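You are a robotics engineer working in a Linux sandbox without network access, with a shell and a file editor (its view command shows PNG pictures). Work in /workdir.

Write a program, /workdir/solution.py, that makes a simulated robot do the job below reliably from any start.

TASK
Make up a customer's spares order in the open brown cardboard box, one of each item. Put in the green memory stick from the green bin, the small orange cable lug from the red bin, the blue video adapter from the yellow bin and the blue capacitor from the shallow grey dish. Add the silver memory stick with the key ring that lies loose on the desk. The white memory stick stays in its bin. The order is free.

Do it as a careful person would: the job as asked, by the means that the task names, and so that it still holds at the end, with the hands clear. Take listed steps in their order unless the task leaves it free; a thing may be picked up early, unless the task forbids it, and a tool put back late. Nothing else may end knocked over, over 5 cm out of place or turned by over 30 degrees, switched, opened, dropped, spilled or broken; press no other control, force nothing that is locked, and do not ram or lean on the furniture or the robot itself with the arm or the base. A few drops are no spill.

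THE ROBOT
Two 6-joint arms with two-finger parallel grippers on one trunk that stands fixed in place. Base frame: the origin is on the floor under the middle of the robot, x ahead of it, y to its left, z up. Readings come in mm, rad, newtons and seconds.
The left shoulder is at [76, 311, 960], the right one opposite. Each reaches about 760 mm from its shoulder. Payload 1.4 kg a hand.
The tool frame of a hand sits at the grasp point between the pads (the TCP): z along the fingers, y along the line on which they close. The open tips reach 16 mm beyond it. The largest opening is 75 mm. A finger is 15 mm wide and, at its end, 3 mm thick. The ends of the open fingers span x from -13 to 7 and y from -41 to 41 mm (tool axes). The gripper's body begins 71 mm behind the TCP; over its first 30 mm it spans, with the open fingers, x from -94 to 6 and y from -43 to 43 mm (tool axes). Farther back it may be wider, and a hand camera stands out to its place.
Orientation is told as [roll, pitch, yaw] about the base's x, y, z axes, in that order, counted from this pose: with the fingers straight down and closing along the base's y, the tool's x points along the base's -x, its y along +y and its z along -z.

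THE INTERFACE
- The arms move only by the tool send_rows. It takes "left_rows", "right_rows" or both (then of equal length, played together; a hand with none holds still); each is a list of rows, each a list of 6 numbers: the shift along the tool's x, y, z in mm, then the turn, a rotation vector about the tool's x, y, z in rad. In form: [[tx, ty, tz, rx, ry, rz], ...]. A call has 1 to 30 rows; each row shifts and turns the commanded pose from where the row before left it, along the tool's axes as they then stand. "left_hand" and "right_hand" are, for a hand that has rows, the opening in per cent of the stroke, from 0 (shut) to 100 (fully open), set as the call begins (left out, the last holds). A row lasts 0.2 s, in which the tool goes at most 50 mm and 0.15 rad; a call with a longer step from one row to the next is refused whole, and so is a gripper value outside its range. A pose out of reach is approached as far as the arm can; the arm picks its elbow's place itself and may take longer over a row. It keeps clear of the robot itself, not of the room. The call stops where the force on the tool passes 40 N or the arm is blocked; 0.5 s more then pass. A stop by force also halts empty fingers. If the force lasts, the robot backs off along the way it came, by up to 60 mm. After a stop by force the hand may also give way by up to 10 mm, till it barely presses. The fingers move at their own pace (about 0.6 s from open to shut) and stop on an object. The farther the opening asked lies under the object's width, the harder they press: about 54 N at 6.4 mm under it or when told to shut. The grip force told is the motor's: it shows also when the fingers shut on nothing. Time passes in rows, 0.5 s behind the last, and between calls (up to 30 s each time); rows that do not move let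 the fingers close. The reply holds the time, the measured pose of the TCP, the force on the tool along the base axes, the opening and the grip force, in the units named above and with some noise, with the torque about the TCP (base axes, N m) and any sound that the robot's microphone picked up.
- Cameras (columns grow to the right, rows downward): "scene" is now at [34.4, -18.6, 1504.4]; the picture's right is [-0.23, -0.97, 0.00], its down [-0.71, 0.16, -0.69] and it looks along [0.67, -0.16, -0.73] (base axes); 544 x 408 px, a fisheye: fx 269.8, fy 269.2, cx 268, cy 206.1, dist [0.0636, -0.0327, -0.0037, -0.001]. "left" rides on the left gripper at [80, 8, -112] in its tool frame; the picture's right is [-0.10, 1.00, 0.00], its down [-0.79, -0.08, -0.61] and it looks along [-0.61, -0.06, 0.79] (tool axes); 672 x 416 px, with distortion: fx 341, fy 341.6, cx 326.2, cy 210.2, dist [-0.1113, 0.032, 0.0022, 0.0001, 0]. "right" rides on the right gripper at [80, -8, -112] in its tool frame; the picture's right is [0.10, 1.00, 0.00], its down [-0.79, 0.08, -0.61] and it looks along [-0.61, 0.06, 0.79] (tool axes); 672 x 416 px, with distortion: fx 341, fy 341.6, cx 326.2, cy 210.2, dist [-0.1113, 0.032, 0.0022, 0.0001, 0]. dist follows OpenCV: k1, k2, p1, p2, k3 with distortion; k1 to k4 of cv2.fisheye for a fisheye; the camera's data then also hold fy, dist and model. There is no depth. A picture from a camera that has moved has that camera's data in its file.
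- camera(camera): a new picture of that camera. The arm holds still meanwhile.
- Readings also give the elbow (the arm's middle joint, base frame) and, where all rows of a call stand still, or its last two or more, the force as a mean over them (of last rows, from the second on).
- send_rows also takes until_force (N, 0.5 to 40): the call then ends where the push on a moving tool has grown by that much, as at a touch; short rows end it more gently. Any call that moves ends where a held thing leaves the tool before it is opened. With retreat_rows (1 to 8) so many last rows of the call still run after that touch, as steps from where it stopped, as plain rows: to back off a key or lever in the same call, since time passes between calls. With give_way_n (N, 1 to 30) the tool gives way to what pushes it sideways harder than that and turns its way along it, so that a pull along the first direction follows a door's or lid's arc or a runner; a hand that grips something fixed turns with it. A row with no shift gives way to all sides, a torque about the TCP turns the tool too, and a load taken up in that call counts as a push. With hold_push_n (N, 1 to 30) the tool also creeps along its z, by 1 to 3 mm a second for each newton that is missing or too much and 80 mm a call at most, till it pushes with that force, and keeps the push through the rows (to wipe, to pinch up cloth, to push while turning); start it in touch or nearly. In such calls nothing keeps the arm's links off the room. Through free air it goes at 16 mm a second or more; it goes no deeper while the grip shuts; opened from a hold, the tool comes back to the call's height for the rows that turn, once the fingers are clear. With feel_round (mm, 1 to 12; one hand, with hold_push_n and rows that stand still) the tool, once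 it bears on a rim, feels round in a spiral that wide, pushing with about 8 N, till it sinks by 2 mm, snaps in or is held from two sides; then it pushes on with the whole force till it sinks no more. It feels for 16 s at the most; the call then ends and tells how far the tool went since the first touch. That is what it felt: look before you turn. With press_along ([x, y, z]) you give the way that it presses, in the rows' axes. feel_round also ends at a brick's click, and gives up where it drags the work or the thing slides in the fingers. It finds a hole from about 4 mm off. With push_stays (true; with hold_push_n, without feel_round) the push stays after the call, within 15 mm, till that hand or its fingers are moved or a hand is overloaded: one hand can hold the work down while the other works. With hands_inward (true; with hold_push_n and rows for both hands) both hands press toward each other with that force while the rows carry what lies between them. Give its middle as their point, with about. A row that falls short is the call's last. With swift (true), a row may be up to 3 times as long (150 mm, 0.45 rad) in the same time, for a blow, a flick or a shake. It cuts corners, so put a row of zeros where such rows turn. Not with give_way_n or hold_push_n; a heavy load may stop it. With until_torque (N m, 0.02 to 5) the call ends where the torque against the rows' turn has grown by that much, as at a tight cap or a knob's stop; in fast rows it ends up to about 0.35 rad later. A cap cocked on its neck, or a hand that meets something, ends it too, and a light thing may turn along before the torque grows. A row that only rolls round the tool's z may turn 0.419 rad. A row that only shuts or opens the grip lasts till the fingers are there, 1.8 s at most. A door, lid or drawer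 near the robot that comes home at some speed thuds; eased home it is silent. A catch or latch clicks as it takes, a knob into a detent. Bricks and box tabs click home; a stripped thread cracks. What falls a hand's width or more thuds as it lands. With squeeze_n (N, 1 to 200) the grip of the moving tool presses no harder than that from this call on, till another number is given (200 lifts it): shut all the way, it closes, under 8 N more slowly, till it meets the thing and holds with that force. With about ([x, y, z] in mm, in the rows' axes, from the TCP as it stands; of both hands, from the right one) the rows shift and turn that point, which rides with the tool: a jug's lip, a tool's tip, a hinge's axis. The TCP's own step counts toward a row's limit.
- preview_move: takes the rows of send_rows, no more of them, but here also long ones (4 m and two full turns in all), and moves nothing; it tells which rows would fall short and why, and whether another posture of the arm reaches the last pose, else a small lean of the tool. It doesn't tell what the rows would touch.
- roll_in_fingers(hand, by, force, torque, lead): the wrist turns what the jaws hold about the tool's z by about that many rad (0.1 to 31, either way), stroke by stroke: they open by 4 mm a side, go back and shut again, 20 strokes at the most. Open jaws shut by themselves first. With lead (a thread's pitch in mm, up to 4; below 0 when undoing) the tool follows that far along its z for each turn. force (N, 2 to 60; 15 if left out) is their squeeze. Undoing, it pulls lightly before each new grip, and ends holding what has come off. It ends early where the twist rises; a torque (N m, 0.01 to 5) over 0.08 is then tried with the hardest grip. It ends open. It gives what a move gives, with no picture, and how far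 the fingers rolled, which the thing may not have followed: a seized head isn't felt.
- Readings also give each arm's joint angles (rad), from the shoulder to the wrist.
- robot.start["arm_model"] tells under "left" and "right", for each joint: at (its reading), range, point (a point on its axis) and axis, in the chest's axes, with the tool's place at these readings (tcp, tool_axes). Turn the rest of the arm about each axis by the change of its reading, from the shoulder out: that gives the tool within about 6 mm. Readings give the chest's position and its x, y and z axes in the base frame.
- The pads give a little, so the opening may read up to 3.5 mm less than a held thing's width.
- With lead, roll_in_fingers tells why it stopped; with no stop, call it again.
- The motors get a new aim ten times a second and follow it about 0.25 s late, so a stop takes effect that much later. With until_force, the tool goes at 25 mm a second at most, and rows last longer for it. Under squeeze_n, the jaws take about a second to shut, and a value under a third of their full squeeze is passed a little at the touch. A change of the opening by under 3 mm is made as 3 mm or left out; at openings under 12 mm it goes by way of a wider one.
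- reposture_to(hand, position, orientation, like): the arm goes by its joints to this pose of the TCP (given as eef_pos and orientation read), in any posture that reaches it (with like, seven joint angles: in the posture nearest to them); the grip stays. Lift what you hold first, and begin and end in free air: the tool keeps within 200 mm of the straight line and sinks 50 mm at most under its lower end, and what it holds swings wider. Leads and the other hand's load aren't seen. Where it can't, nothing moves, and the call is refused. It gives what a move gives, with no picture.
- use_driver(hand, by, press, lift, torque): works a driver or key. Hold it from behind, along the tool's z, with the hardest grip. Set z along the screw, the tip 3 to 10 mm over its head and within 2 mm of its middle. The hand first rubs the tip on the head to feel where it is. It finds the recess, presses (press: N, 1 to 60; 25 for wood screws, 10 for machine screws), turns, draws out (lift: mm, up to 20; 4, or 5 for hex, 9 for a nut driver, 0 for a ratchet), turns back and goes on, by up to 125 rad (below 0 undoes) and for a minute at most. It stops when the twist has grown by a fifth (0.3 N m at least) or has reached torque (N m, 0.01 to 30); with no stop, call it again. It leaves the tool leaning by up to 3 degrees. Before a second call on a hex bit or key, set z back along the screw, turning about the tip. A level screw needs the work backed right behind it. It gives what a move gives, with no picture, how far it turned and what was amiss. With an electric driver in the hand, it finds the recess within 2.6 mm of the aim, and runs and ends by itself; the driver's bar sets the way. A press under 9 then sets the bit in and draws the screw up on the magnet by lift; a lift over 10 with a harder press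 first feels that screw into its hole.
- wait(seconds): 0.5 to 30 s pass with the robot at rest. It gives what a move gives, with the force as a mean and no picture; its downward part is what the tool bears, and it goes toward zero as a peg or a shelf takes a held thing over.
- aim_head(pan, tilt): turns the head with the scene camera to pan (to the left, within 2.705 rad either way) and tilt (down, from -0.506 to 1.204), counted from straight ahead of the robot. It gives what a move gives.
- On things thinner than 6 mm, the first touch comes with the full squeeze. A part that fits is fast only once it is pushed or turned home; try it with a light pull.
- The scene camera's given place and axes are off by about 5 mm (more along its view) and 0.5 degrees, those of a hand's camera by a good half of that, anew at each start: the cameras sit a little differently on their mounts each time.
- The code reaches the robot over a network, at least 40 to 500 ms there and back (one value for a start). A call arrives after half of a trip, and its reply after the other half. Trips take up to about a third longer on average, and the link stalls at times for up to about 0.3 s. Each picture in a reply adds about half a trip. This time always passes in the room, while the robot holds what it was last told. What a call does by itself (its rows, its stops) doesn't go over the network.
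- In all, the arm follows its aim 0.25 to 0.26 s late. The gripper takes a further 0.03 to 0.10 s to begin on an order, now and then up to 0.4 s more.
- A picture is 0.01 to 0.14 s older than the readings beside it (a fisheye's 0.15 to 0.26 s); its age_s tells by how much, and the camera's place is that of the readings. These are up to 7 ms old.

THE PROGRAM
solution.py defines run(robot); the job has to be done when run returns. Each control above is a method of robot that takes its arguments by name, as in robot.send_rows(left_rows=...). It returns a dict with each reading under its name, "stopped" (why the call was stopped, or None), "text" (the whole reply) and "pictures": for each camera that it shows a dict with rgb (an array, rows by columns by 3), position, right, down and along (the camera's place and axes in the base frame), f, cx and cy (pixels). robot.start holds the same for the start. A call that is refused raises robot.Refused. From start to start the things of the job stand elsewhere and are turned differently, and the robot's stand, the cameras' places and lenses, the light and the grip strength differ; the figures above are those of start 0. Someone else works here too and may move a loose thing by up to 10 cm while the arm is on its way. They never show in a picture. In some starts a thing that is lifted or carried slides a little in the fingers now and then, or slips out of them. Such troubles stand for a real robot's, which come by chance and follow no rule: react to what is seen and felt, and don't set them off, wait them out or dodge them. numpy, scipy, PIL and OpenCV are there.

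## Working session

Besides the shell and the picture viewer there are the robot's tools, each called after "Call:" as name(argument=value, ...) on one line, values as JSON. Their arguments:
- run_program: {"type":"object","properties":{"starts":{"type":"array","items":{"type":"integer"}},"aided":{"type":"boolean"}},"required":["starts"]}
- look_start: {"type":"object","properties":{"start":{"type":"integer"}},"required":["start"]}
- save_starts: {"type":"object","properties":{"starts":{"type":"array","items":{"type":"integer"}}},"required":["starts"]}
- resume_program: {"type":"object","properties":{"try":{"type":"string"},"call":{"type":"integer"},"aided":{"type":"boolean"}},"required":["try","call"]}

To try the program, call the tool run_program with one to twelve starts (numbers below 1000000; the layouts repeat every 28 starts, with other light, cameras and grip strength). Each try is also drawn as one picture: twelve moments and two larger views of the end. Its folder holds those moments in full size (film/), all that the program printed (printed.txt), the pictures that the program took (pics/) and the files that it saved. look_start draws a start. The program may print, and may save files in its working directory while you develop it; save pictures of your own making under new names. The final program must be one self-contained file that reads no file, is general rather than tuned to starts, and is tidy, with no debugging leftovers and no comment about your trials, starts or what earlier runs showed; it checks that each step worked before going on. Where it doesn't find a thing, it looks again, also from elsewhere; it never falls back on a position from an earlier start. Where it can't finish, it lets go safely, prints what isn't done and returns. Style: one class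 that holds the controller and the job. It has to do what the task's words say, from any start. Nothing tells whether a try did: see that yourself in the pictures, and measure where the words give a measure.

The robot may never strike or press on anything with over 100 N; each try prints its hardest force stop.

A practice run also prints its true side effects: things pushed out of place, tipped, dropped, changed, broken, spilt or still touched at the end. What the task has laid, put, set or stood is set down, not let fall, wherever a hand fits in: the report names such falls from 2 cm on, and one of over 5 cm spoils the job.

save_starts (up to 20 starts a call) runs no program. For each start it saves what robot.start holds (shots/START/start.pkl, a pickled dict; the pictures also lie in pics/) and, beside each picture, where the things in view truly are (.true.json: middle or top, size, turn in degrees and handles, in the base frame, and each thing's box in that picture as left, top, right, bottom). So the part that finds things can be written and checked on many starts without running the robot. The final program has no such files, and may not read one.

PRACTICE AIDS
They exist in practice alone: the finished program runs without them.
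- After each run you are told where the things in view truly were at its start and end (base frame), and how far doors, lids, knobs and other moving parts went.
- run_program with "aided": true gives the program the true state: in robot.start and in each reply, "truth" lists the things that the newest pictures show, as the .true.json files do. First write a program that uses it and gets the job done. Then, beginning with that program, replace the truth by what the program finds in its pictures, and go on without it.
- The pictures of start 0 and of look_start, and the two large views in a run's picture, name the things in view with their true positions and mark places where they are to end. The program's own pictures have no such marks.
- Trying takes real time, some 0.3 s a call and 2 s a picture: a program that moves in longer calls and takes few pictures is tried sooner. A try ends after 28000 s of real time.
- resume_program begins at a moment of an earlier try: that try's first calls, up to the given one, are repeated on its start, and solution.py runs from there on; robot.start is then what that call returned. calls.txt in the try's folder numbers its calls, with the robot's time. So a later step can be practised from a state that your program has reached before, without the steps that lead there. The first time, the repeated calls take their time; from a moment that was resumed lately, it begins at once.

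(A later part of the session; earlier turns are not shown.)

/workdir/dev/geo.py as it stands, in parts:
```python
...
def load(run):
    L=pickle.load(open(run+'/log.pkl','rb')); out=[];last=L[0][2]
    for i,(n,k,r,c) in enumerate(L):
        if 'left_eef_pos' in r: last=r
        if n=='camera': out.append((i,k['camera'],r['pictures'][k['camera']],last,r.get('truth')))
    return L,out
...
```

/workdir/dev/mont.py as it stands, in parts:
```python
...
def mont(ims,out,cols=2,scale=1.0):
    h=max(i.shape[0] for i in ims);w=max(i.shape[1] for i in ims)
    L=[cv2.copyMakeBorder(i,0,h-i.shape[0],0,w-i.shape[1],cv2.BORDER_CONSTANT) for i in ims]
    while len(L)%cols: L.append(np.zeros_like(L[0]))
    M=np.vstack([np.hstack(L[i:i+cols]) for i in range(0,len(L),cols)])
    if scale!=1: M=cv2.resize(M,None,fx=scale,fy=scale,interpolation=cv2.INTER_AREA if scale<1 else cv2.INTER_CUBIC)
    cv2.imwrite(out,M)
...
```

View /workdir/view/m.png

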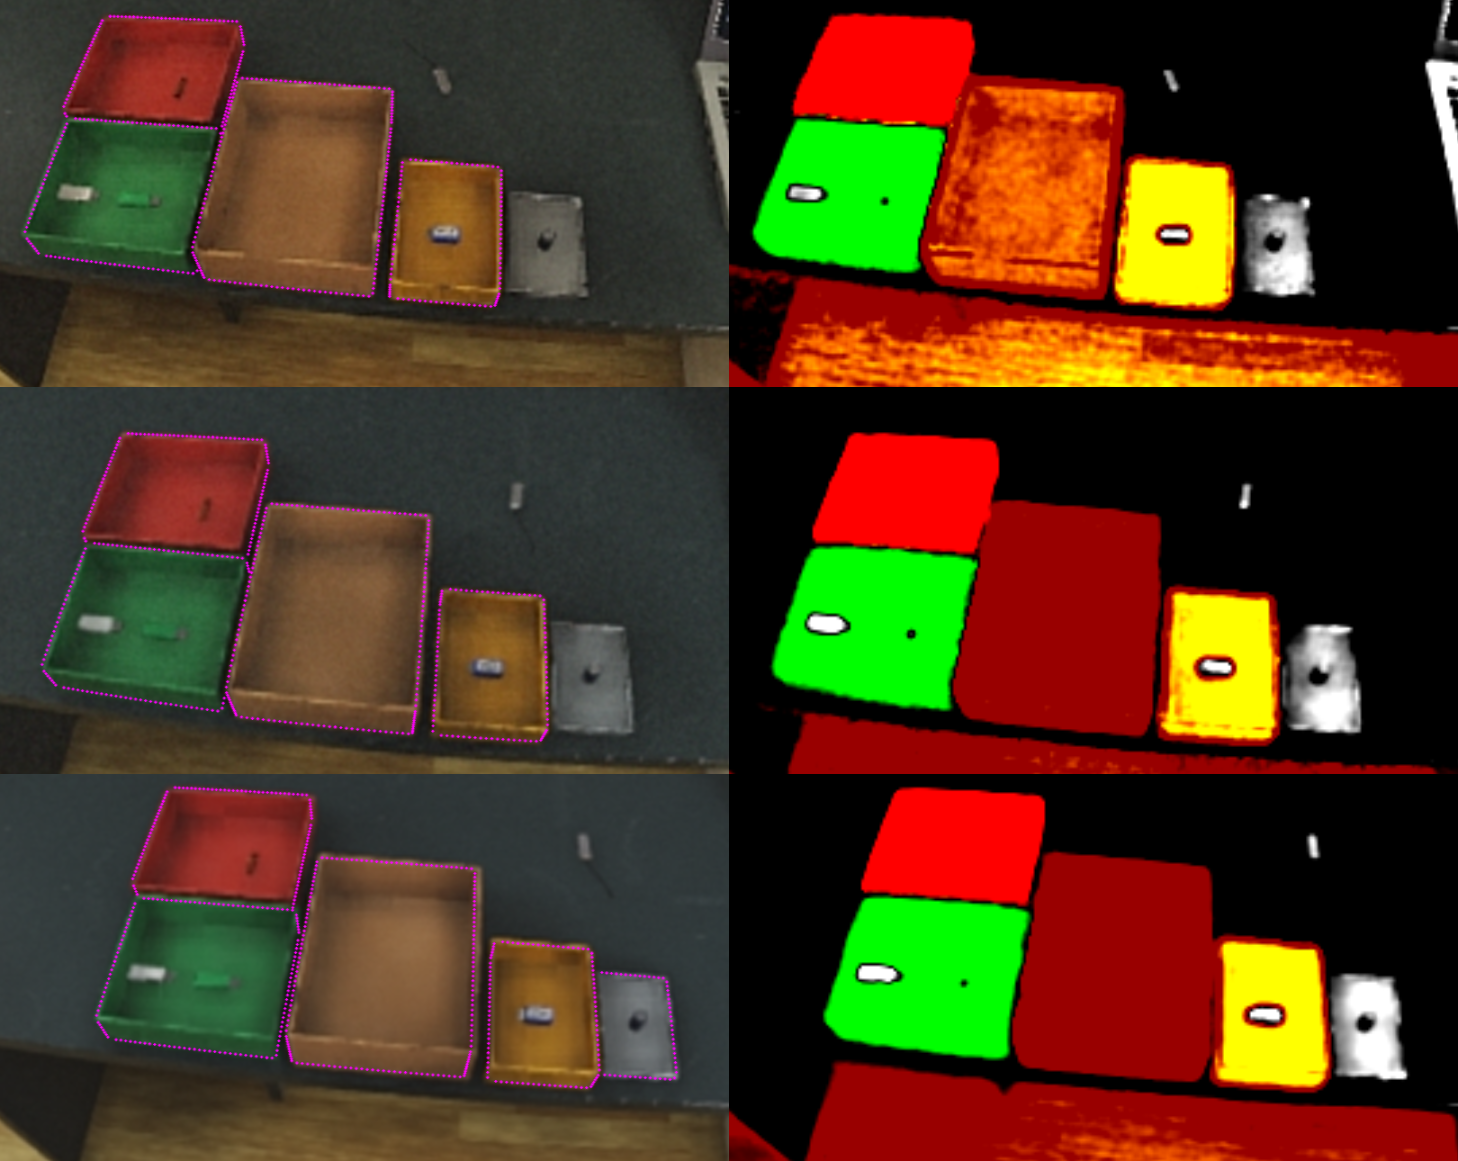

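```bash
cd /workdir && ls && ls src dev runs && cat src/a_head.py
```

```text
dev
pics
runs
shots
solution.py
src
start0
view
dev:
base.py
e1.py
e2.py
fit.py
geo.py
kin.py
mont.py
t1.py
t10.py
t2.py
t3.py
t4.py
t5.py
t6.py
t7.py
t8.py
t9.py
tab.py

runs:
002_start1
004_start0
005_start1
005_start15
005_start20
005_start22
005_start5
005_start7

src:
a_head.py
b_kin.py
c_cam.py
"""Make up the spares order: five small things go into the cardboard box.

The head camera finds the containers and tells roughly where each thing lies.
The arms read their pose some degrees off, so every hand picture is fitted to
the containers' outlines, which keeps an error model of that arm up to date.
Grasps and set-downs are chosen from many candidates by reach and clearance,
and both end with a light touch on the surface.

Lengths are in mm, angles in rad, poses are (position, axes) in the base frame.
"""
import itertools

import cv2
import numpy as np
from scipy.ndimage import map_coordinates
from scipy.spatial.transform import Rotation

DESK = 760.0
WALL = 4.0
BINS = {  # outer length, width and height
    "box": (240, 190, 70),
    "green": (170, 200, 50),
    "red": (170, 200, 50),
    "yellow": (160, 116, 40),
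    "dish": (130, 90, 12),
}
THINGS = {  # home container; length, width and height of the part that is gripped
    "key stick": (None, (43, 14.5, 7)),
    "adapter": ("yellow", (32, 18, 14)),
    "capacitor": ("dish", (16, 16, 24)),
    "green stick": ("green", (42, 19, 9)),
    "lug": ("red", (34, 10, 9)),
    "white stick": ("green", (54, 19, 9)),
}
ORDER = ("key stick", "adapter", "capacitor", "green stick", "lug")
CORD = np.linspace([-22.0, 0.0], [-85.0, 31.0], 8)  # in the key stick's own axes

HANDS = ("left", "right")
JOINTS = [0, 1, 3, 4, 5, 6]
STROKE = 75.0
TIP = 16.0
UP = np.array([0.0, 0.0, 1.0])
DOWNWARD = np.diag([-1.0, 1.0, -1.0])
FINGER_EDGES = (  # outline of one finger in tool axes, y from its inner face
    ((-8.5, 0.0, 13.2), (-43.5, 0.0, -39.8), 20),
    ((5.8, 3.0, 15.2), (7.3, 7.2, -14.8), 14),
    ((7.5, 10.2, -21.8), (7.3, 23.2, -52.8), 14),
    ((3.3, 0.0, 15.5), (-4.7, 0.0, 15.2), 6),
)
MOUNT_ERRORS = np.array(list(itertools.product(np.arange(-7.0, 7.1), repeat=3)))
TRAVEL_HEIGHT = DESK + 100.0


# ---------------------------------------------------------------- geometry

def ramp(x, zero, one):
    return np.clip((x - zero) / (one - zero), 0.0, 1.0)


def wrapped(angle, period=2 * np.pi):
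    return (angle + period / 2) % period - period / 2


def rotation(vector):
    return Rotation.from_rotvec(vector).as_matrix()


def rotation_vector(matrix):
    return Rotation.from_matrix(matrix).as_rotvec()


def turn(angle):
    return rotation(np.multiply.outer(angle, UP))


def heading(angle):
    return np.stack([np.cos(angle), np.sin(angle), np.zeros_like(angle)], -1)


def applied(matrix, vector):
    return (matrix @ np.asarray(vector)[..., None])[..., 0]


def hand_axes(yaw, tilt, spin=0.0):
    """Fingers leaning by tilt toward yaw; without spin they close along a level line."""
    return turn(yaw) @ rotation(np.multiply.outer(tilt, [0.0, -1.0, 0.0])) @ turn(spin) @ DOWNWARD


def combinations(*choices):
    return [grid.ravel() for grid in np.meshgrid(*choices, indexing="ij")]


def from_bin(place, points):
    return points @ turn(place[2]).T + [place[0], place[1], DESK]


def into_bin(place, points):
    return (points - np.array([place[0], place[1], DESK])) @ turn(place[2])


def beyond_wall(name, place, points):
    """Level distance from a container's outer wall, negative within it."""
    over = np.abs(into_bin(place, points)[..., :2]) - np.array(BINS[name][:2]) / 2
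    return np.linalg.norm(np.maximum(over, 0), axis=-1) + np.minimum(over.max(-1), 0)


def bin_at(bins, point):
    return next((name for name in bins if beyond_wall(name, bins[name], point) < 0), None)


def floor_at(bins, point):
    return DESK + (WALL if bin_at(bins, point) else 0.0)
```

```bash
cd /workdir && cat src/b_kin.py src/c_cam.py
```

```text
# -------------------------------------------------------------------- arms

def make_arm(start, hand):
    """An arm's geometry and its error model.

    The error holds six joint offsets, then a shift of the tool, a turn of the
    tool and a shift of the shoulder. "tips" is where the fingers truly lie
    against the place that the camera's mount would suggest.
    """
    model = start["arm_model"][hand]
    chest, axes = np.array(start["chest position"]), np.array(start["chest axes"]).T
    arm = {
        "at": np.array(model["at"])[JOINTS],
        "range": np.array(model["range"])[JOINTS],
        "points": np.array(model["point"])[JOINTS] @ axes.T + chest,
        "axes": np.array(model["axis"])[JOINTS] @ axes.T,
        "tcp": axes @ model["tcp"] + chest,
        "tool": Rotation.from_matrix(axes @ np.array(model["tool_axes"]).T).as_matrix(),
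        "error": np.zeros(15),
        "tips": np.zeros(3),
        "votes": -(MOUNT_ERRORS ** 2).sum(1) / 100,
    }
    arm["axes"] /= np.linalg.norm(arm["axes"], axis=1, keepdims=True)
    arm["usable"] = arm["range"] + np.outer([0.2, 0.1, 0.42, 0.12, 0.2, 0.12], [1, 0]) \
        - np.outer([0.2, 0.1, 0.35, 0.12, 0.2, 0.12], [0, 1])
    # The joint offsets turn the hand by degrees but shift it by millimetres only.
    doubt = np.diag(np.repeat([0.015, 0.07, 5.0, 0.015, 25.0], 3) ** 2)
    shift = error_effect(arm, arm["at"])[:3]
    gain = doubt @ shift.T @ np.linalg.inv(shift @ doubt @ shift.T + 8.0 ** 2 * np.eye(3))
    arm["doubt"] = doubt - gain @ shift @ doubt
    return arm


def forward(arm, joints, as_read=False):
    """Tool position, axes and Jacobian for joint readings: truly, or as the robot reads them."""
    error = np.zeros(15) if as_read else arm["error"]
    angles = joints - arm["at"] + error[:6]
    axes = np.broadcast_to(np.eye(3), angles.shape[:-1] + (3, 3))
    origin, hinges = error[12:], []
    for i, (point, axis) in enumerate(zip(arm["points"], arm["axes"])):
        hinges.append((axes @ point + origin, axes @ axis))
        step = rotation(np.multiply.outer(angles[..., i], axis))
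        origin, axes = origin + applied(axes, point - step @ point), axes @ step
    tool = axes @ arm["tool"] @ rotation(error[9:12])
    position = axes @ arm["tcp"] + origin + tool @ (error[6:9] + (0 if as_read else arm["tips"]))
    columns = [np.concatenate([np.cross(axis, position - point), axis], -1) for point, axis in hinges]
    return position, tool, np.stack(columns, -1)


def error_effect(arm, joints):
    """How each number of the error model shifts and turns the tool."""
    _, tool, jacobian = forward(arm, joints)
    none = np.zeros((3, 3))
    return np.hstack([jacobian, np.block([[tool, none, np.eye(3)], [none, tool, none]])])


def inverse(arm, position, axes, seed=None, limits="usable"):
    """Joint readings that truly put the tool at these poses, and how far each one misses."""
    if seed is None:
        seed = np.array([0.0, 0.9, 1.1, 1.0, np.pi / 2, 0.0]) + np.zeros(position.shape[:-1] + (6,))
        seed[..., 0] = bearing(arm, position) * np.sign(arm["axes"][0, 2])
    joints = seed + np.zeros(position.shape[:-1] + (6,))
    weight = np.repeat([1.0, 300.0], 3)
    for _ in range(20):
        place, tool, jacobian = forward(arm, joints)
        miss = np.concatenate([position - place, rotation_vector(axes @ tool.swapaxes(-1, -2))], -1) * weight
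        if np.abs(miss).max() < 0.05:
            break
        transposed = jacobian.swapaxes(-1, -2) * weight
        normal = transposed @ transposed.swapaxes(-1, -2) + 50.0 * np.eye(6)
        step = np.linalg.solve(normal, transposed @ miss[..., None])[..., 0]
        step *= 0.5 / np.maximum(0.5, np.abs(step).max(-1, keepdims=True))
        joints = np.clip(joints + step, *arm[limits].T)
    return joints, np.linalg.norm(miss, axis=-1)


def bearing(arm, position):
    offset = position - arm["points"][0]
    return np.arctan2(offset[..., 1], offset[..., 0])


def hand_points(gap):
    """Points over the fingers, the gripper's body and the camera, in tool axes."""
    points = []
    for z in np.linspace(TIP, -70, 9):
        thick, far = np.interp(-z, [-TIP, 18, 55], [3, 8, 25]), -6 - 0.68 * (TIP - z)
        for x, side in itertools.product(np.linspace(8, far, 2 + int(-far / 16)), (-1, 1)):
            points.append((x, side * (gap / 2 + thick), z))
    half = max(48.0, gap / 2 + 25)
    points += [(x, y, -71) for x in np.linspace(-94, 6, 8) for y in (-half, half)]
    points += [(x, y, z) for x in (-94, 6) for y in np.linspace(-half, half, 7) for z in (-71, -101)]
    points += list(itertools.product((66, 80, 94), (-22, 0, 22), (-126, -98)))
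    points += list(np.linspace((10, 0, -135), (66, 0, -115), 5))
    return np.array(points, float)


def clearance(points, bins, things=()):
    """Least distance of each set of points (last two axes) from the walls and the things."""
    room = np.full(points.shape[:-1], np.inf)
    for name, place in bins.items():
        level = np.abs(beyond_wall(name, place, points) + WALL / 2) - WALL / 2
        room = np.minimum(room, corner_distance(level, points[..., 2] - DESK - BINS[name][2]))
    for thing in things:
        level = np.linalg.norm(points[..., None, :2] - footprint(thing)[:, :2], axis=-1).min(-1) - 3
        top = thing["at"][2] + thing["size"][2]
        room = np.minimum(room, corner_distance(level, points[..., 2] - top))
    return room.min(-1)


def corner_distance(level, above):
    return np.hypot(np.maximum(level, 0), np.maximum(above, 0)) + np.minimum(np.maximum(level, above), 0)


def footprint(thing):
    """Points that cover a thing from above, at the height of its foot."""
    length, width, _ = thing["size"]
    if thing["name"] == "green stick":
        length += 24
    x, y = combinations(np.linspace(-length / 2, length / 2, 2 + int(length / 10)), [-width / 2, 0, width / 2])
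    points = np.stack([x, y], -1)
    if thing["name"] == "key stick":
        points = np.vstack([points, CORD * [1, thing["cord side"]]])
    return np.c_[points, np.zeros(len(points))] @ turn(thing["angle"]).T + thing["at"]


# ----------------------------------------------------------------- cameras

def make_view(picture):
    axes = np.array([picture["right"], picture["down"], picture["along"]], float).T
    rgb = np.asarray(picture["rgb"], np.float32) / 255
    return {
        "eye": np.array(picture["position"], float),
        "axes": Rotation.from_matrix(axes).as_matrix(),
        "focal": np.array([picture["f"], picture.get("fy", picture["f"])]),
        "centre": np.array([picture["cx"], picture["cy"]]),
        "dist": np.r_[picture.get("dist", []), np.zeros(5)],
        "fisheye": picture.get("model") == "fisheye",
        "rgb": cv2.GaussianBlur(rgb, (0, 0), 0.7),
        "hidden": np.zeros(rgb.shape[:2], np.uint8),
    }


def carried(view, position, axes):
    """The view taken along by a rigid motion."""
    return dict(view, eye=axes @ view["eye"] + position, axes=axes @ view["axes"])


def project(view, points):
    seen = (np.asarray(points, float) - view["eye"]) @ view["axes"]
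    flat = seen[..., :2] / np.maximum(seen[..., 2:], 1.0)
    r2, k = (flat ** 2).sum(-1, keepdims=True) + 1e-12, view["dist"]
    if view["fisheye"]:
        angle = np.arctan(np.sqrt(r2))
        flat = flat * angle * np.polyval([k[3], k[2], k[1], k[0], 1], angle ** 2) / np.sqrt(r2)
    else:
        skew, r2 = np.array([k[3], k[2]]), np.minimum(r2, 2.5)
        flat = flat * (np.polyval([k[4], k[1], k[0], 1], r2) + 2 * (flat @ skew)[..., None]) + r2 * skew
    return flat * view["focal"] + view["centre"]


def sample(image, pixels, order=1, outside=0.0):
    return map_coordinates(image, [pixels[..., 1], pixels[..., 0]], order=order, cval=outside)


def hue_saturation_value(rgb):
    return cv2.split(cv2.cvtColor(rgb, cv2.COLOR_RGB2HSV))


def gripper_mask(mount, gap):
    """The pixels that the gripper covers in its own camera (mount: the view in tool axes)."""
    knee = [(8, 0, -18), (8, 8, -18), (-30, 0, -18)]
    tip = [(7, 0, 16), (7, 3, 16), (-7, 0, 16)]
    root = [(8, 24, -54), (8, 27, -68), (8, 0, -68), (-65, 0, -68), (-30, 25, -100)]
    parts = [(np.array(knee + end) + [0, gap / 2, 0]) * [1, side, 1] for end in (tip, root) for side in (-1, 1)]
    parts.append(list(itertools.product((8, -90), (-gap / 2 - 25, 0, gap / 2 + 25), (-66, -76))))
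    mask = np.zeros_like(mount["hidden"])
    for part in parts:
        cv2.fillConvexPoly(mask, cv2.convexHull(np.int32(project(mount, part))), 1)
    return cv2.dilate(mask, np.ones((9, 9), np.uint8))


def finger_votes(mount, gap):
    """How well each possible mounting error lays the fingers' edges on the picture's."""
    smooth = cv2.GaussianBlur(np.sqrt(mount["rgb"]), (0, 0), 1.0)
    slope = np.sqrt((cv2.Sobel(smooth, -1, 1, 0) ** 2 + cv2.Sobel(smooth, -1, 0, 1) ** 2).sum(2))
    edge = np.vstack([np.linspace(*line) for line in FINGER_EDGES]) + [0, gap / 2, 0]
    edges = np.vstack([edge, edge * [1, -1, 1]])
    return sample(np.minimum(16 * slope, 8), project(mount, edges + MOUNT_ERRORS[:, None])).mean(1)


# -------------------------------------------------------------- containers

def bin_colours(rgb):
    """For each container, how far each pixel has its colour (0 to 1)."""
    hue, saturation, value = hue_saturation_value(rgb)
    hue = wrapped(hue, 360)

    def band(low, high, soft, least):
        return ramp(hue, low - soft, low) * ramp(hue, high + soft, high) \
            * ramp(saturation, least - 0.11, least) * ramp(value, 0.06, 0.14)

    return {
        "green": band(105, 158, 15, 0.40),
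        "red": band(-15, 13, 6, 0.48),
        "yellow": band(24, 54, 7, 0.70),
        "box": band(19, 42, 6, 0.36) * ramp(saturation, 0.73, 0.63),
        "dish": ramp(saturation, 0.22, 0.14) * ramp(value, 0.28, 0.42),
    }


def behind_bins(eye, points, bins):
    """Which points the containers hide from the eye; one may see into them from above."""
    hidden = np.zeros(points.shape[:-1], bool)
    for name, place in bins.items():
        length, width, height = BINS[name]
        start, end = into_bin(place, eye), into_bin(place, points)
        ray = end - start + 1e-9
        near = (np.array([-length / 2 - 1, -width / 2 - 1, 0]) - start) / ray
        far = (np.array([length / 2 + 1, width / 2 + 1, height + 1]) - start) / ray
        enters, leaves = np.minimum(near, far).max(-1), np.maximum(near, far).min(-1)
        inner = np.array([length, width]) / 2 - WALL
        through_top = (np.abs(start + enters[..., None] * ray)[..., :2] < inner).all(-1)
        within = (np.abs(end[..., :2]) < inner).all(-1)
        hidden |= (enters < leaves) & (enters < 1) & (leaves > 0) & ~(through_top & within)
    return hidden


def outline(view, name, bins):
    """A container's outline: points in its own axes, their pixels and the outward normals there."""
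    place, middle = bins[name], np.array([0, 0, BINS[name][2] / 2])
    half = np.array(BINS[name]) / 2 - 0.4
    eye = into_bin(place, view["eye"]) - middle
    points, along = [], []
    for axis, first, second in itertools.product(range(3), (-1, 1), (-1, 1)):
        i, j = (axis + 1) % 3, (axis + 2) % 3
        if (first * eye[i] > half[i]) != (second * eye[j] > half[j]):
            for t in np.arange(4 - half[axis], half[axis] - 3.9, 6.0):
                points.append(np.roll([t, first * half[i], second * half[j]], axis) + middle)
                along.append(np.eye(3)[axis])
    points, along = np.array(points), np.array(along)
    world = from_bin(place, points)
    rays = world - view["eye"]
    pixels = project(view, world)
    shown = (rays @ view["axes"][:, 2] > 0.45 * np.linalg.norm(rays, axis=1)) \
        & (sample(view["hidden"], pixels, 0, 1) == 0) \
        & ~behind_bins(view["eye"], world, {other: bins[other] for other in bins if other != name})
    normals = (project(view, from_bin(place, points + along)) - pixels)[:, ::-1] * [1, -1]
    inward = project(view, from_bin(place, 0.99 * points + 0.01 * middle)) - pixels
    normals *= -np.sign((normals * inward).sum(1, keepdims=True)) / (np.linalg.norm(normals, axis=1)[:, None] + 1e-9)
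    return points[shown], pixels[shown], normals[shown]


def find_edges(view, colour, pixels, normals, reach):
    """Where along each normal the container's colour ends, and how clearly."""
    span = max(3, int(0.6 * reach))
    offsets = np.arange(-reach - span, reach + span + 1.0)
    lines = pixels[:, None] + offsets[:, None] * normals[:, None]
    unseen = sample(view["hidden"], lines, 0, 1) > 0
    total = np.cumsum(np.where(unseen, 0, 2 * sample(colour, lines) - 1), 1) / span
    steps, rows = np.arange(span + 1, len(offsets) - span), np.arange(len(pixels))
    inner, outer = total[:, steps - 1] - total[:, steps - 1 - span], total[:, steps] - total[:, steps + span]
    score = np.minimum(inner, outer) / 2 + (inner + outer) / 4
    best = np.argmax(score * (1 - 0.3 * (offsets[steps] / reach) ** 2), 1)
    weight = ramp(score[rows, best], 0.3, 0.8) * (best > 0) * (best < len(steps) - 1)
    window = steps[best, None] + np.arange(-2, 3)
    profile = np.stack([sample(view["rgb"][..., channel], lines) for channel in range(3)], -1)
    slope = np.linalg.norm(np.gradient(profile, axis=1), axis=2)[rows[:, None], window] ** 3 + 1e-12
    return (slope * offsets[window]).sum(1) / slope.sum(1), weight * ~unseen[rows[:, None], window].any(1)


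def fit_bins(view, bins, pivot, view_doubt, bin_doubt, reaches, first=np.zeros(6)):
    """Shift and turn the view about the pivot, and each container, till the outlines match.

    view_doubt is the covariance of that shift and turn, bin_doubt the spread of
    a container's x, y and turn, reaches the search widths (px) of the rounds.
    """
    colours = bin_colours(view["rgb"])
    scale = np.diag(np.r_[np.ones(6), np.tile(bin_doubt, len(bins))])
    scale[:6, :6] = np.linalg.cholesky(view_doubt)
    unit = np.eye(len(scale))
    free = np.linalg.solve(scale, np.r_[first, np.zeros(len(scale) - 6)])

    def state(free):
        change = scale @ free
        spin = rotation(change[3:6])
        return (carried(view, pivot + change[:3] - spin @ pivot, spin),
                {name: bins[name] + moved for name, moved in zip(bins, change[6:].reshape(-1, 3))})

    def misses(free):
        moved, places = state(free)
        return np.concatenate([((project(moved, from_bin(places[name], points)) - pixels) * normals).sum(1)
                               for name, (points, pixels, normals, _) in edges.items()])

    for reach in reaches:
        moved, places = state(free)
        edges = {}
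        for name in bins:
            points, pixels, normals = outline(moved, name, places)
            offset, weight = find_edges(view, colours[name], pixels, normals, reach)
            edges[name] = (points, pixels + offset[:, None] * normals, normals, weight)
        weights = np.concatenate([edge[3] for edge in edges.values()])
        start, miss = free, misses(free)
        jacobian = np.array([misses(free + 1e-3 * step) - miss for step in unit]).T * 1e3
        for spread in np.geomspace(reach, max(0.7, reach / 8), 8):
            rest = miss + jacobian @ (free - start)
            trust = weights / (1 + (rest / spread) ** 2) ** 2 / (3 * spread) ** 2
            normal = jacobian.T @ (trust[:, None] * jacobian) + unit
            free = free - np.linalg.solve(normal, jacobian.T @ (trust * rest) + free)
    matched = np.split((np.abs(misses(free)) < 1.5) & (weights > 0),
                       np.cumsum([len(edge[0]) for edge in edges.values()])[:-1])
    moved, places = state(free)
    return {
        "view": moved,
        "bins": places,
        "change": (scale @ free)[:6],
        "doubt": (scale @ np.linalg.inv(normal) @ scale.T)[:6, :6],
        "matched": {name: (int(hits.sum()), len(hits)) for name, hits in zip(bins, matched)},
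        "count": int(sum(hits.sum() for hits in matched)),
        "share": sum(hits.sum() for hits in matched) / max(1, len(weights)),
    }


def level_grid(middle, half, cell):
    """World points of a level patch about the middle; rows run along y, columns along x."""
    x, y = np.meshgrid(np.arange(-half[0], half[0], cell), np.arange(-half[1], half[1], cell))
    return np.stack([x, y, np.zeros_like(x)], -1) + middle


def find_bins(view):
    """Place (x, y, turn) of each container that the head camera's picture shows."""
    colours, bins, cell = bin_colours(view["rgb"]), {}, 5.0
    for name, (length, width, height) in BINS.items():
        grid = level_grid([560, 0, DESK + height / 2], (360, 720), cell)
        colour = sample(colours[name], project(view, grid))
        guesses = []
        for angle in np.radians(np.arange(-90, 90, 15)):
            beyond = beyond_wall(name, [0, 0, angle], level_grid([0, 0, 0], (200, 200), cell))
            inside, ring = beyond < -4, (beyond > height / 3) & (beyond < height / 3 + 25)
            score = cv2.filter2D(colour, -1, np.float32(inside / inside.sum() - ring / ring.sum()))
            best = np.unravel_index(score.argmax(), score.shape)
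            guesses.append((score[best], *grid[best][:2], angle))
        score, *place = max(guesses)
        if score > 0.3:
            bins[name] = np.array(place)
    if not bins:
        return bins
    mounting = np.diag(np.repeat([1.0, 0.002], 3) ** 2)
    fit = fit_bins(view, bins, view["eye"], mounting, (20, 20, 0.2), (10, 7, 5, 4))
    return {name: place for name, place in fit["bins"].items()
            if fit["matched"][name][0] > 0.45 * fit["matched"][name][1]}
```

```bash
cd /workdir && cat dev/geo.py dev/mont.py dev/base.py dev/e2.py dev/t9.py dev/t10.py
```

```text
import numpy as np, cv2, pickle, glob
from scipy.spatial.transform import Rotation as Rot
DESK=760.
SIZES={'box':(240,190,70),'green':(170,200,50),'red':(170,200,50),'yellow':(160,116,40),'dish':(130,90,12)}
TRUE={'box':'shipping box','green':'passed bin','red':'failed bin','yellow':'untested bin','dish':'parts dish'}
REL={'box':(0,0),'green':(-30,210),'red':(150,220),'yellow':(-40,-170),'dish':(-40,-285)}
def view(pic):
    A=np.array([pic['right'],pic['down'],pic['along']],float).T
    u,_,vt=np.linalg.svd(A)
    K=np.array([[pic['f'],0,pic['cx']],[0,pic.get('fy',pic['f']),pic['cy']],[0,0,1]])
    return dict(p=np.array(pic['position'],float),R=u@vt,K=K,dist=np.array(pic['dist'],float),fish=pic['model']=='fisheye',rgb=np.asarray(pic['rgb']))
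def project(v,P):
    c=(np.asarray(P,float)-v['p'])@v['R']; d=v['dist']
    z=np.maximum(c[...,2],1e-3); x=c[...,0]/z; y=c[...,1]/z; r2=x*x+y*y
    if v['fish']:
        r=np.sqrt(r2)+1e-12; t=np.arctan(r); t2=t*t
        s=t*(1+t2*(d[0]+t2*(d[1]+t2*(d[2]+t2*d[3]))))/r; x,y=x*s,y*s
    else:
        q=np.minimum(r2,2.5); s=1+q*(d[0]+q*(d[1]+q*d[4]))
        x,y=x*s+2*d[2]*x*y+d[3]*(r2+2*x*x),y*s+d[2]*(r2+2*y*y)+2*d[3]*x*y
    K=v['K']; return np.stack([K[0,0]*x+K[0,2],K[1,1]*y+K[1,2]],-1)
def rays(v,uv):
    uv=np.asarray(uv,float).reshape(-1,1,2)
    n=cv2.fisheye.undistortPoints(uv,v['K'],v['dist']) if v['fish'] else cv2.undistortPointsIter(uv,v['K'],v['dist'],None,None,(3,30,1e-6))
    n=n.reshape(-1,2); return np.c_[n,np.ones(len(n))]@v['R'].T
def on_plane(v,uv,z):
    r=rays(v,uv); return v['p']+r*((z-v['p'][2])/r[:,2])[:,None]
def load(run):
    L=pickle.load(open(run+'/log.pkl','rb')); out=[];last=L[0][2]
    for i,(n,k,r,c) in enumerate(L):
        if 'left_eef_pos' in r: last=r
        if n=='camera': out.append((i,k['camera'],r['pictures'][k['camera']],last,r.get('truth')))
    return L,out
def true_bins(truth):
    B=[t for t in truth if t['name']=='shipping box'][0]['centre']
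    return {k:np.array([B[0]+v[0],B[1]+v[1],0.]) for k,v in REL.items()}
import sys,cv2,numpy as np
def mont(ims,out,cols=2,scale=1.0):
    h=max(i.shape[0] for i in ims);w=max(i.shape[1] for i in ims)
    L=[cv2.copyMakeBorder(i,0,h-i.shape[0],0,w-i.shape[1],cv2.BORDER_CONSTANT) for i in ims]
    while len(L)%cols: L.append(np.zeros_like(L[0]))
    M=np.vstack([np.hstack(L[i:i+cols]) for i in range(0,len(L),cols)])
    if scale!=1: M=cv2.resize(M,None,fx=scale,fy=scale,interpolation=cv2.INTER_AREA if scale<1 else cv2.INTER_CUBIC)
    cv2.imwrite(out,M)
if __name__=='__main__':
    ims=[]
    for f in sys.argv[4:]:
        i=cv2.imread(f); cv2.putText(i,f.split('/')[-1][:-4],(3,14),0,0.5,(255,255,0),1); ims.append(i)
    mont(ims,sys.argv[1],int(sys.argv[2]),float(sys.argv[3]))
import pickle, numpy as np
from scipy.spatial.transform import Rotation as Rot
R0=np.diag([-1.,1,-1])
def ori(yaw,tilt,roll=0): return Rot.from_euler('z',yaw).as_matrix()@Rot.from_euler('y',-tilt).as_matrix()@Rot.from_euler('x',roll).as_matrix()@R0
def readR(o): return Rot.from_euler('xyz',o).as_matrix()@R0
class Rob:
    def __init__(s,robot):
        s.r=robot; s.last=robot.start; s.log=[('start',{},robot.start,None)]
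        s.cmd={h:s.pose(h) for h in('left','right')}
    def pose(s,h): return np.array(s.last[h+'_eef_pos'],float),readR(s.last[h+'_orientation'])
    def call(s,name,**k):
        r=getattr(s.r,name)(**k)
        s.log.append((name,k,r,dict(s.cmd)))
        if 'left_eef_pos' in r: s.last=r
        return r
    def rows(s,h,p,R,step=40,ang=0.12):
        p0,Ra=s.cmd[h]; rv=Rot.from_matrix(Ra.T@R).as_rotvec()
        n=int(max(1,np.ceil(np.linalg.norm(p-p0)/step),np.ceil(np.linalg.norm(rv)/ang)))
        out=[];Rc=Ra
        for i in range(n):
            out.append(list(Rc.T@(p-p0)/n)+list(rv/n)); Rc=Rc@Rot.from_rotvec(rv/n).as_matrix()
        return [[float(v) for v in r] for r in out]
    def move(s,h,p,R=None,grip=None,step=40,tag='',**k):
        p=np.array(p,float); R=s.cmd[h][1] if R is None else R
        rows=s.rows(h,p,R,step)
        if grip is not None: k[h+'_hand']=grip
        s.cmd[h]=(p,R)
        for i in range(0,len(rows),30):
            r=s.call('send_rows',**{h+'_rows':rows[i:i+30]},**k)
        a,B=s.pose(h)
        print(len(s.log)-1,tag,h,'t',r['time'],'cmd',np.round(p,1),'err',np.round(a-p,1),np.round(np.degrees(Rot.from_matrix(B@R.T).as_rotvec()),1),'F',r[h+'_force'],'gap',r[h+'_finger_gap'],r['stopped'],list(r.get('pictures',{})))
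        return r
    def save(s): pickle.dump(s.log,open('log.pkl','wb'))
def run(robot):
    b=Rob(robot); d=np.radians
    try:
        p,R=b.cmd['right']
        if p[2]<1000: b.move('right',[p[0]-30,p[1],1020],ori(0,0))
        b.move('right',[280,-420,1020],ori(0,0))
        b.move('left',[260,500,1020],ori(0,0))
        b.call('aim_head',pan=0.1,tilt=0.95)
        r=b.call('camera',camera='scene')
        T={t['name']:np.array(t['centre']) for t in r['truth']}
        B=T['shipping box']
        def look(h,target,dist,yaw,tilt,tag,grip=None):
            R=ori(yaw,tilt); v=R@np.array([-0.58,0,0.81])
            p=target-v*dist
            b.move(h,p,R,tag=tag,grip=grip); b.call('camera',camera=h)
        def az(h,p): return np.arctan2(p[1]-(300 if h=='left' else -300),p[0]-60)
        c=B+[-40,-285,-19]
        look('right',c,160,0,0,'cap'); look('right',c,90,0,0,'cap',60); look('right',c,50,0,0,'cap')
        c=B+[-40,-167,-24]
        look('right',c+[0,0,30],160,0,0,'vga'); look('right',c,160,d(90),0,'vga'); look('right',c,100,d(90),0,'vga')
        look('right',c,160,d(45),0,'vga')
        c=B+[-40,-40,-30]
        look('right',c,200,az('right',c),d(15),'box');look('right',c,130,az('right',c),d(15),'box')
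        k=T['keyring memory stick']
        look('right',k+[-30,0,40],180,az('right',k),d(20),'key',100);look('right',k+[-30,0,30],110,az('right',k),d(35),'key')
        b.move('right',[400,-300,950],ori(0,0))
        b.move('right',[280,-420,1020],ori(0,0))
        c=B+[-30,197,-27]
        look('left',c,200,0,0,'green'); look('left',c,120,0,0,'green',60);look('left',c,170,d(-90),0,'green');look('left',c,170,d(90),0,'green')
        c=B+[150,190,-26]
        look('left',c+[0,0,30],180,0,d(25),'lug');look('left',c+[0,0,20],100,0,d(32),'lug')
        c=B+[0,40,-30]
        look('left',c,220,az('left',c),d(5),'box')
    finally: b.save()
import sys,time,pickle,glob
exec(''.join(open(f).read() for f in sorted(glob.glob('src/[a-c]*.py'))))
import geo
np.set_printoptions(precision=1,suppress=True,linewidth=170)
for s in (1,5,7,15,20,22):
    L,pics=geo.load(f'runs/005_start{s}'); tb=geo.true_bins(pics[0][4]); t=time.time()
    b=find_bins(make_view(pics[0][2]))
    print(s,'%.1fs'%(time.time()-t),{k:((b[k]-tb[k])*[1,1,57]).round(1).tolist() for k in b})
arm=make_arm(L[0][2],'right')
print(np.sqrt(np.diag(error_effect(arm,arm['at'])@arm['doubt']@error_effect(arm,arm['at']).T))*[1,1,1,57,57,57])
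yaw,tilt,r=combinations(np.radians([-100,-60,0,60,100]),np.radians([0,20,30,45]),np.arange(300,750,10.))
t=time.time(); q,m=inverse(arm,np.c_[60+r,-300+0*r,776+0*r],hand_axes(yaw,tilt)); print(len(r),time.time()-t)
ok=(m<0.5).reshape(5,4,-1); R=r.reshape(5,4,-1)
print([[(R[i,j][ok[i,j]].min(),R[i,j][ok[i,j]].max(),ok[i,j].sum()) if ok[i,j].any() else None for j in range(4)] for i in range(5)].__repr__().replace('np.float64','').replace('np.int64',''))
import sys,time,pickle,glob
exec(''.join(open(f).read() for f in sorted(glob.glob('src/[a-c]*.py'))))
import geo
from mont import mont
ims=[]
for s in (5,7,22):
    L,pics=geo.load(f'runs/005_start{s}'); v=make_view(pics[0][2]); b=find_bins(v)
    im=cv2.resize(pics[0][2]['rgb'][:,:,::-1],None,fx=3,fy=3,interpolation=cv2.INTER_CUBIC)
    for k in b:
        for q in outline(v,k,b)[1]: cv2.circle(im,tuple(np.int32((q*3+1)*8)),8,(255,0,255),-1,cv2.LINE_AA,3)
    C=bin_colours(v['rgb']); m=np.uint8(255*np.clip(np.dstack([C['dish'],C['green']+C['dish']+C['yellow'],C['red']+C['dish']+C['yellow']+C['box']*.6]),0,1))
    ims+=[im[450:880,390:1200],cv2.resize(m,None,fx=3,fy=3)[450:880,390:1200]]
mont(ims,'view/m.png',2,0.9)
```

```bash
cd /workdir && cat > dev/show.py <<'EOF'
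import sys,cv2,numpy as np
import geo
from mont import mont
run=sys.argv[1]; idx=[int(a) for a in sys.argv[4:]]
L,pics=geo.load(run)
ims=[]
for i in idx:
    im=np.ascontiguousarray(np.asarray(pics[i][2]['rgb'])[:,:,::-1]); cv2.putText(im,f'{i} {pics[i][1]}',(3,14),0,0.5,(255,255,0),1); ims.append(im)
mont(ims,'view/m.png',int(sys.argv[2]),float(sys.argv[3]))
EOF
python3 dev/show.py runs/005_start1 3 0.8 0 2 5 8 10 11 13 14 17
```

```text
(no output)
```

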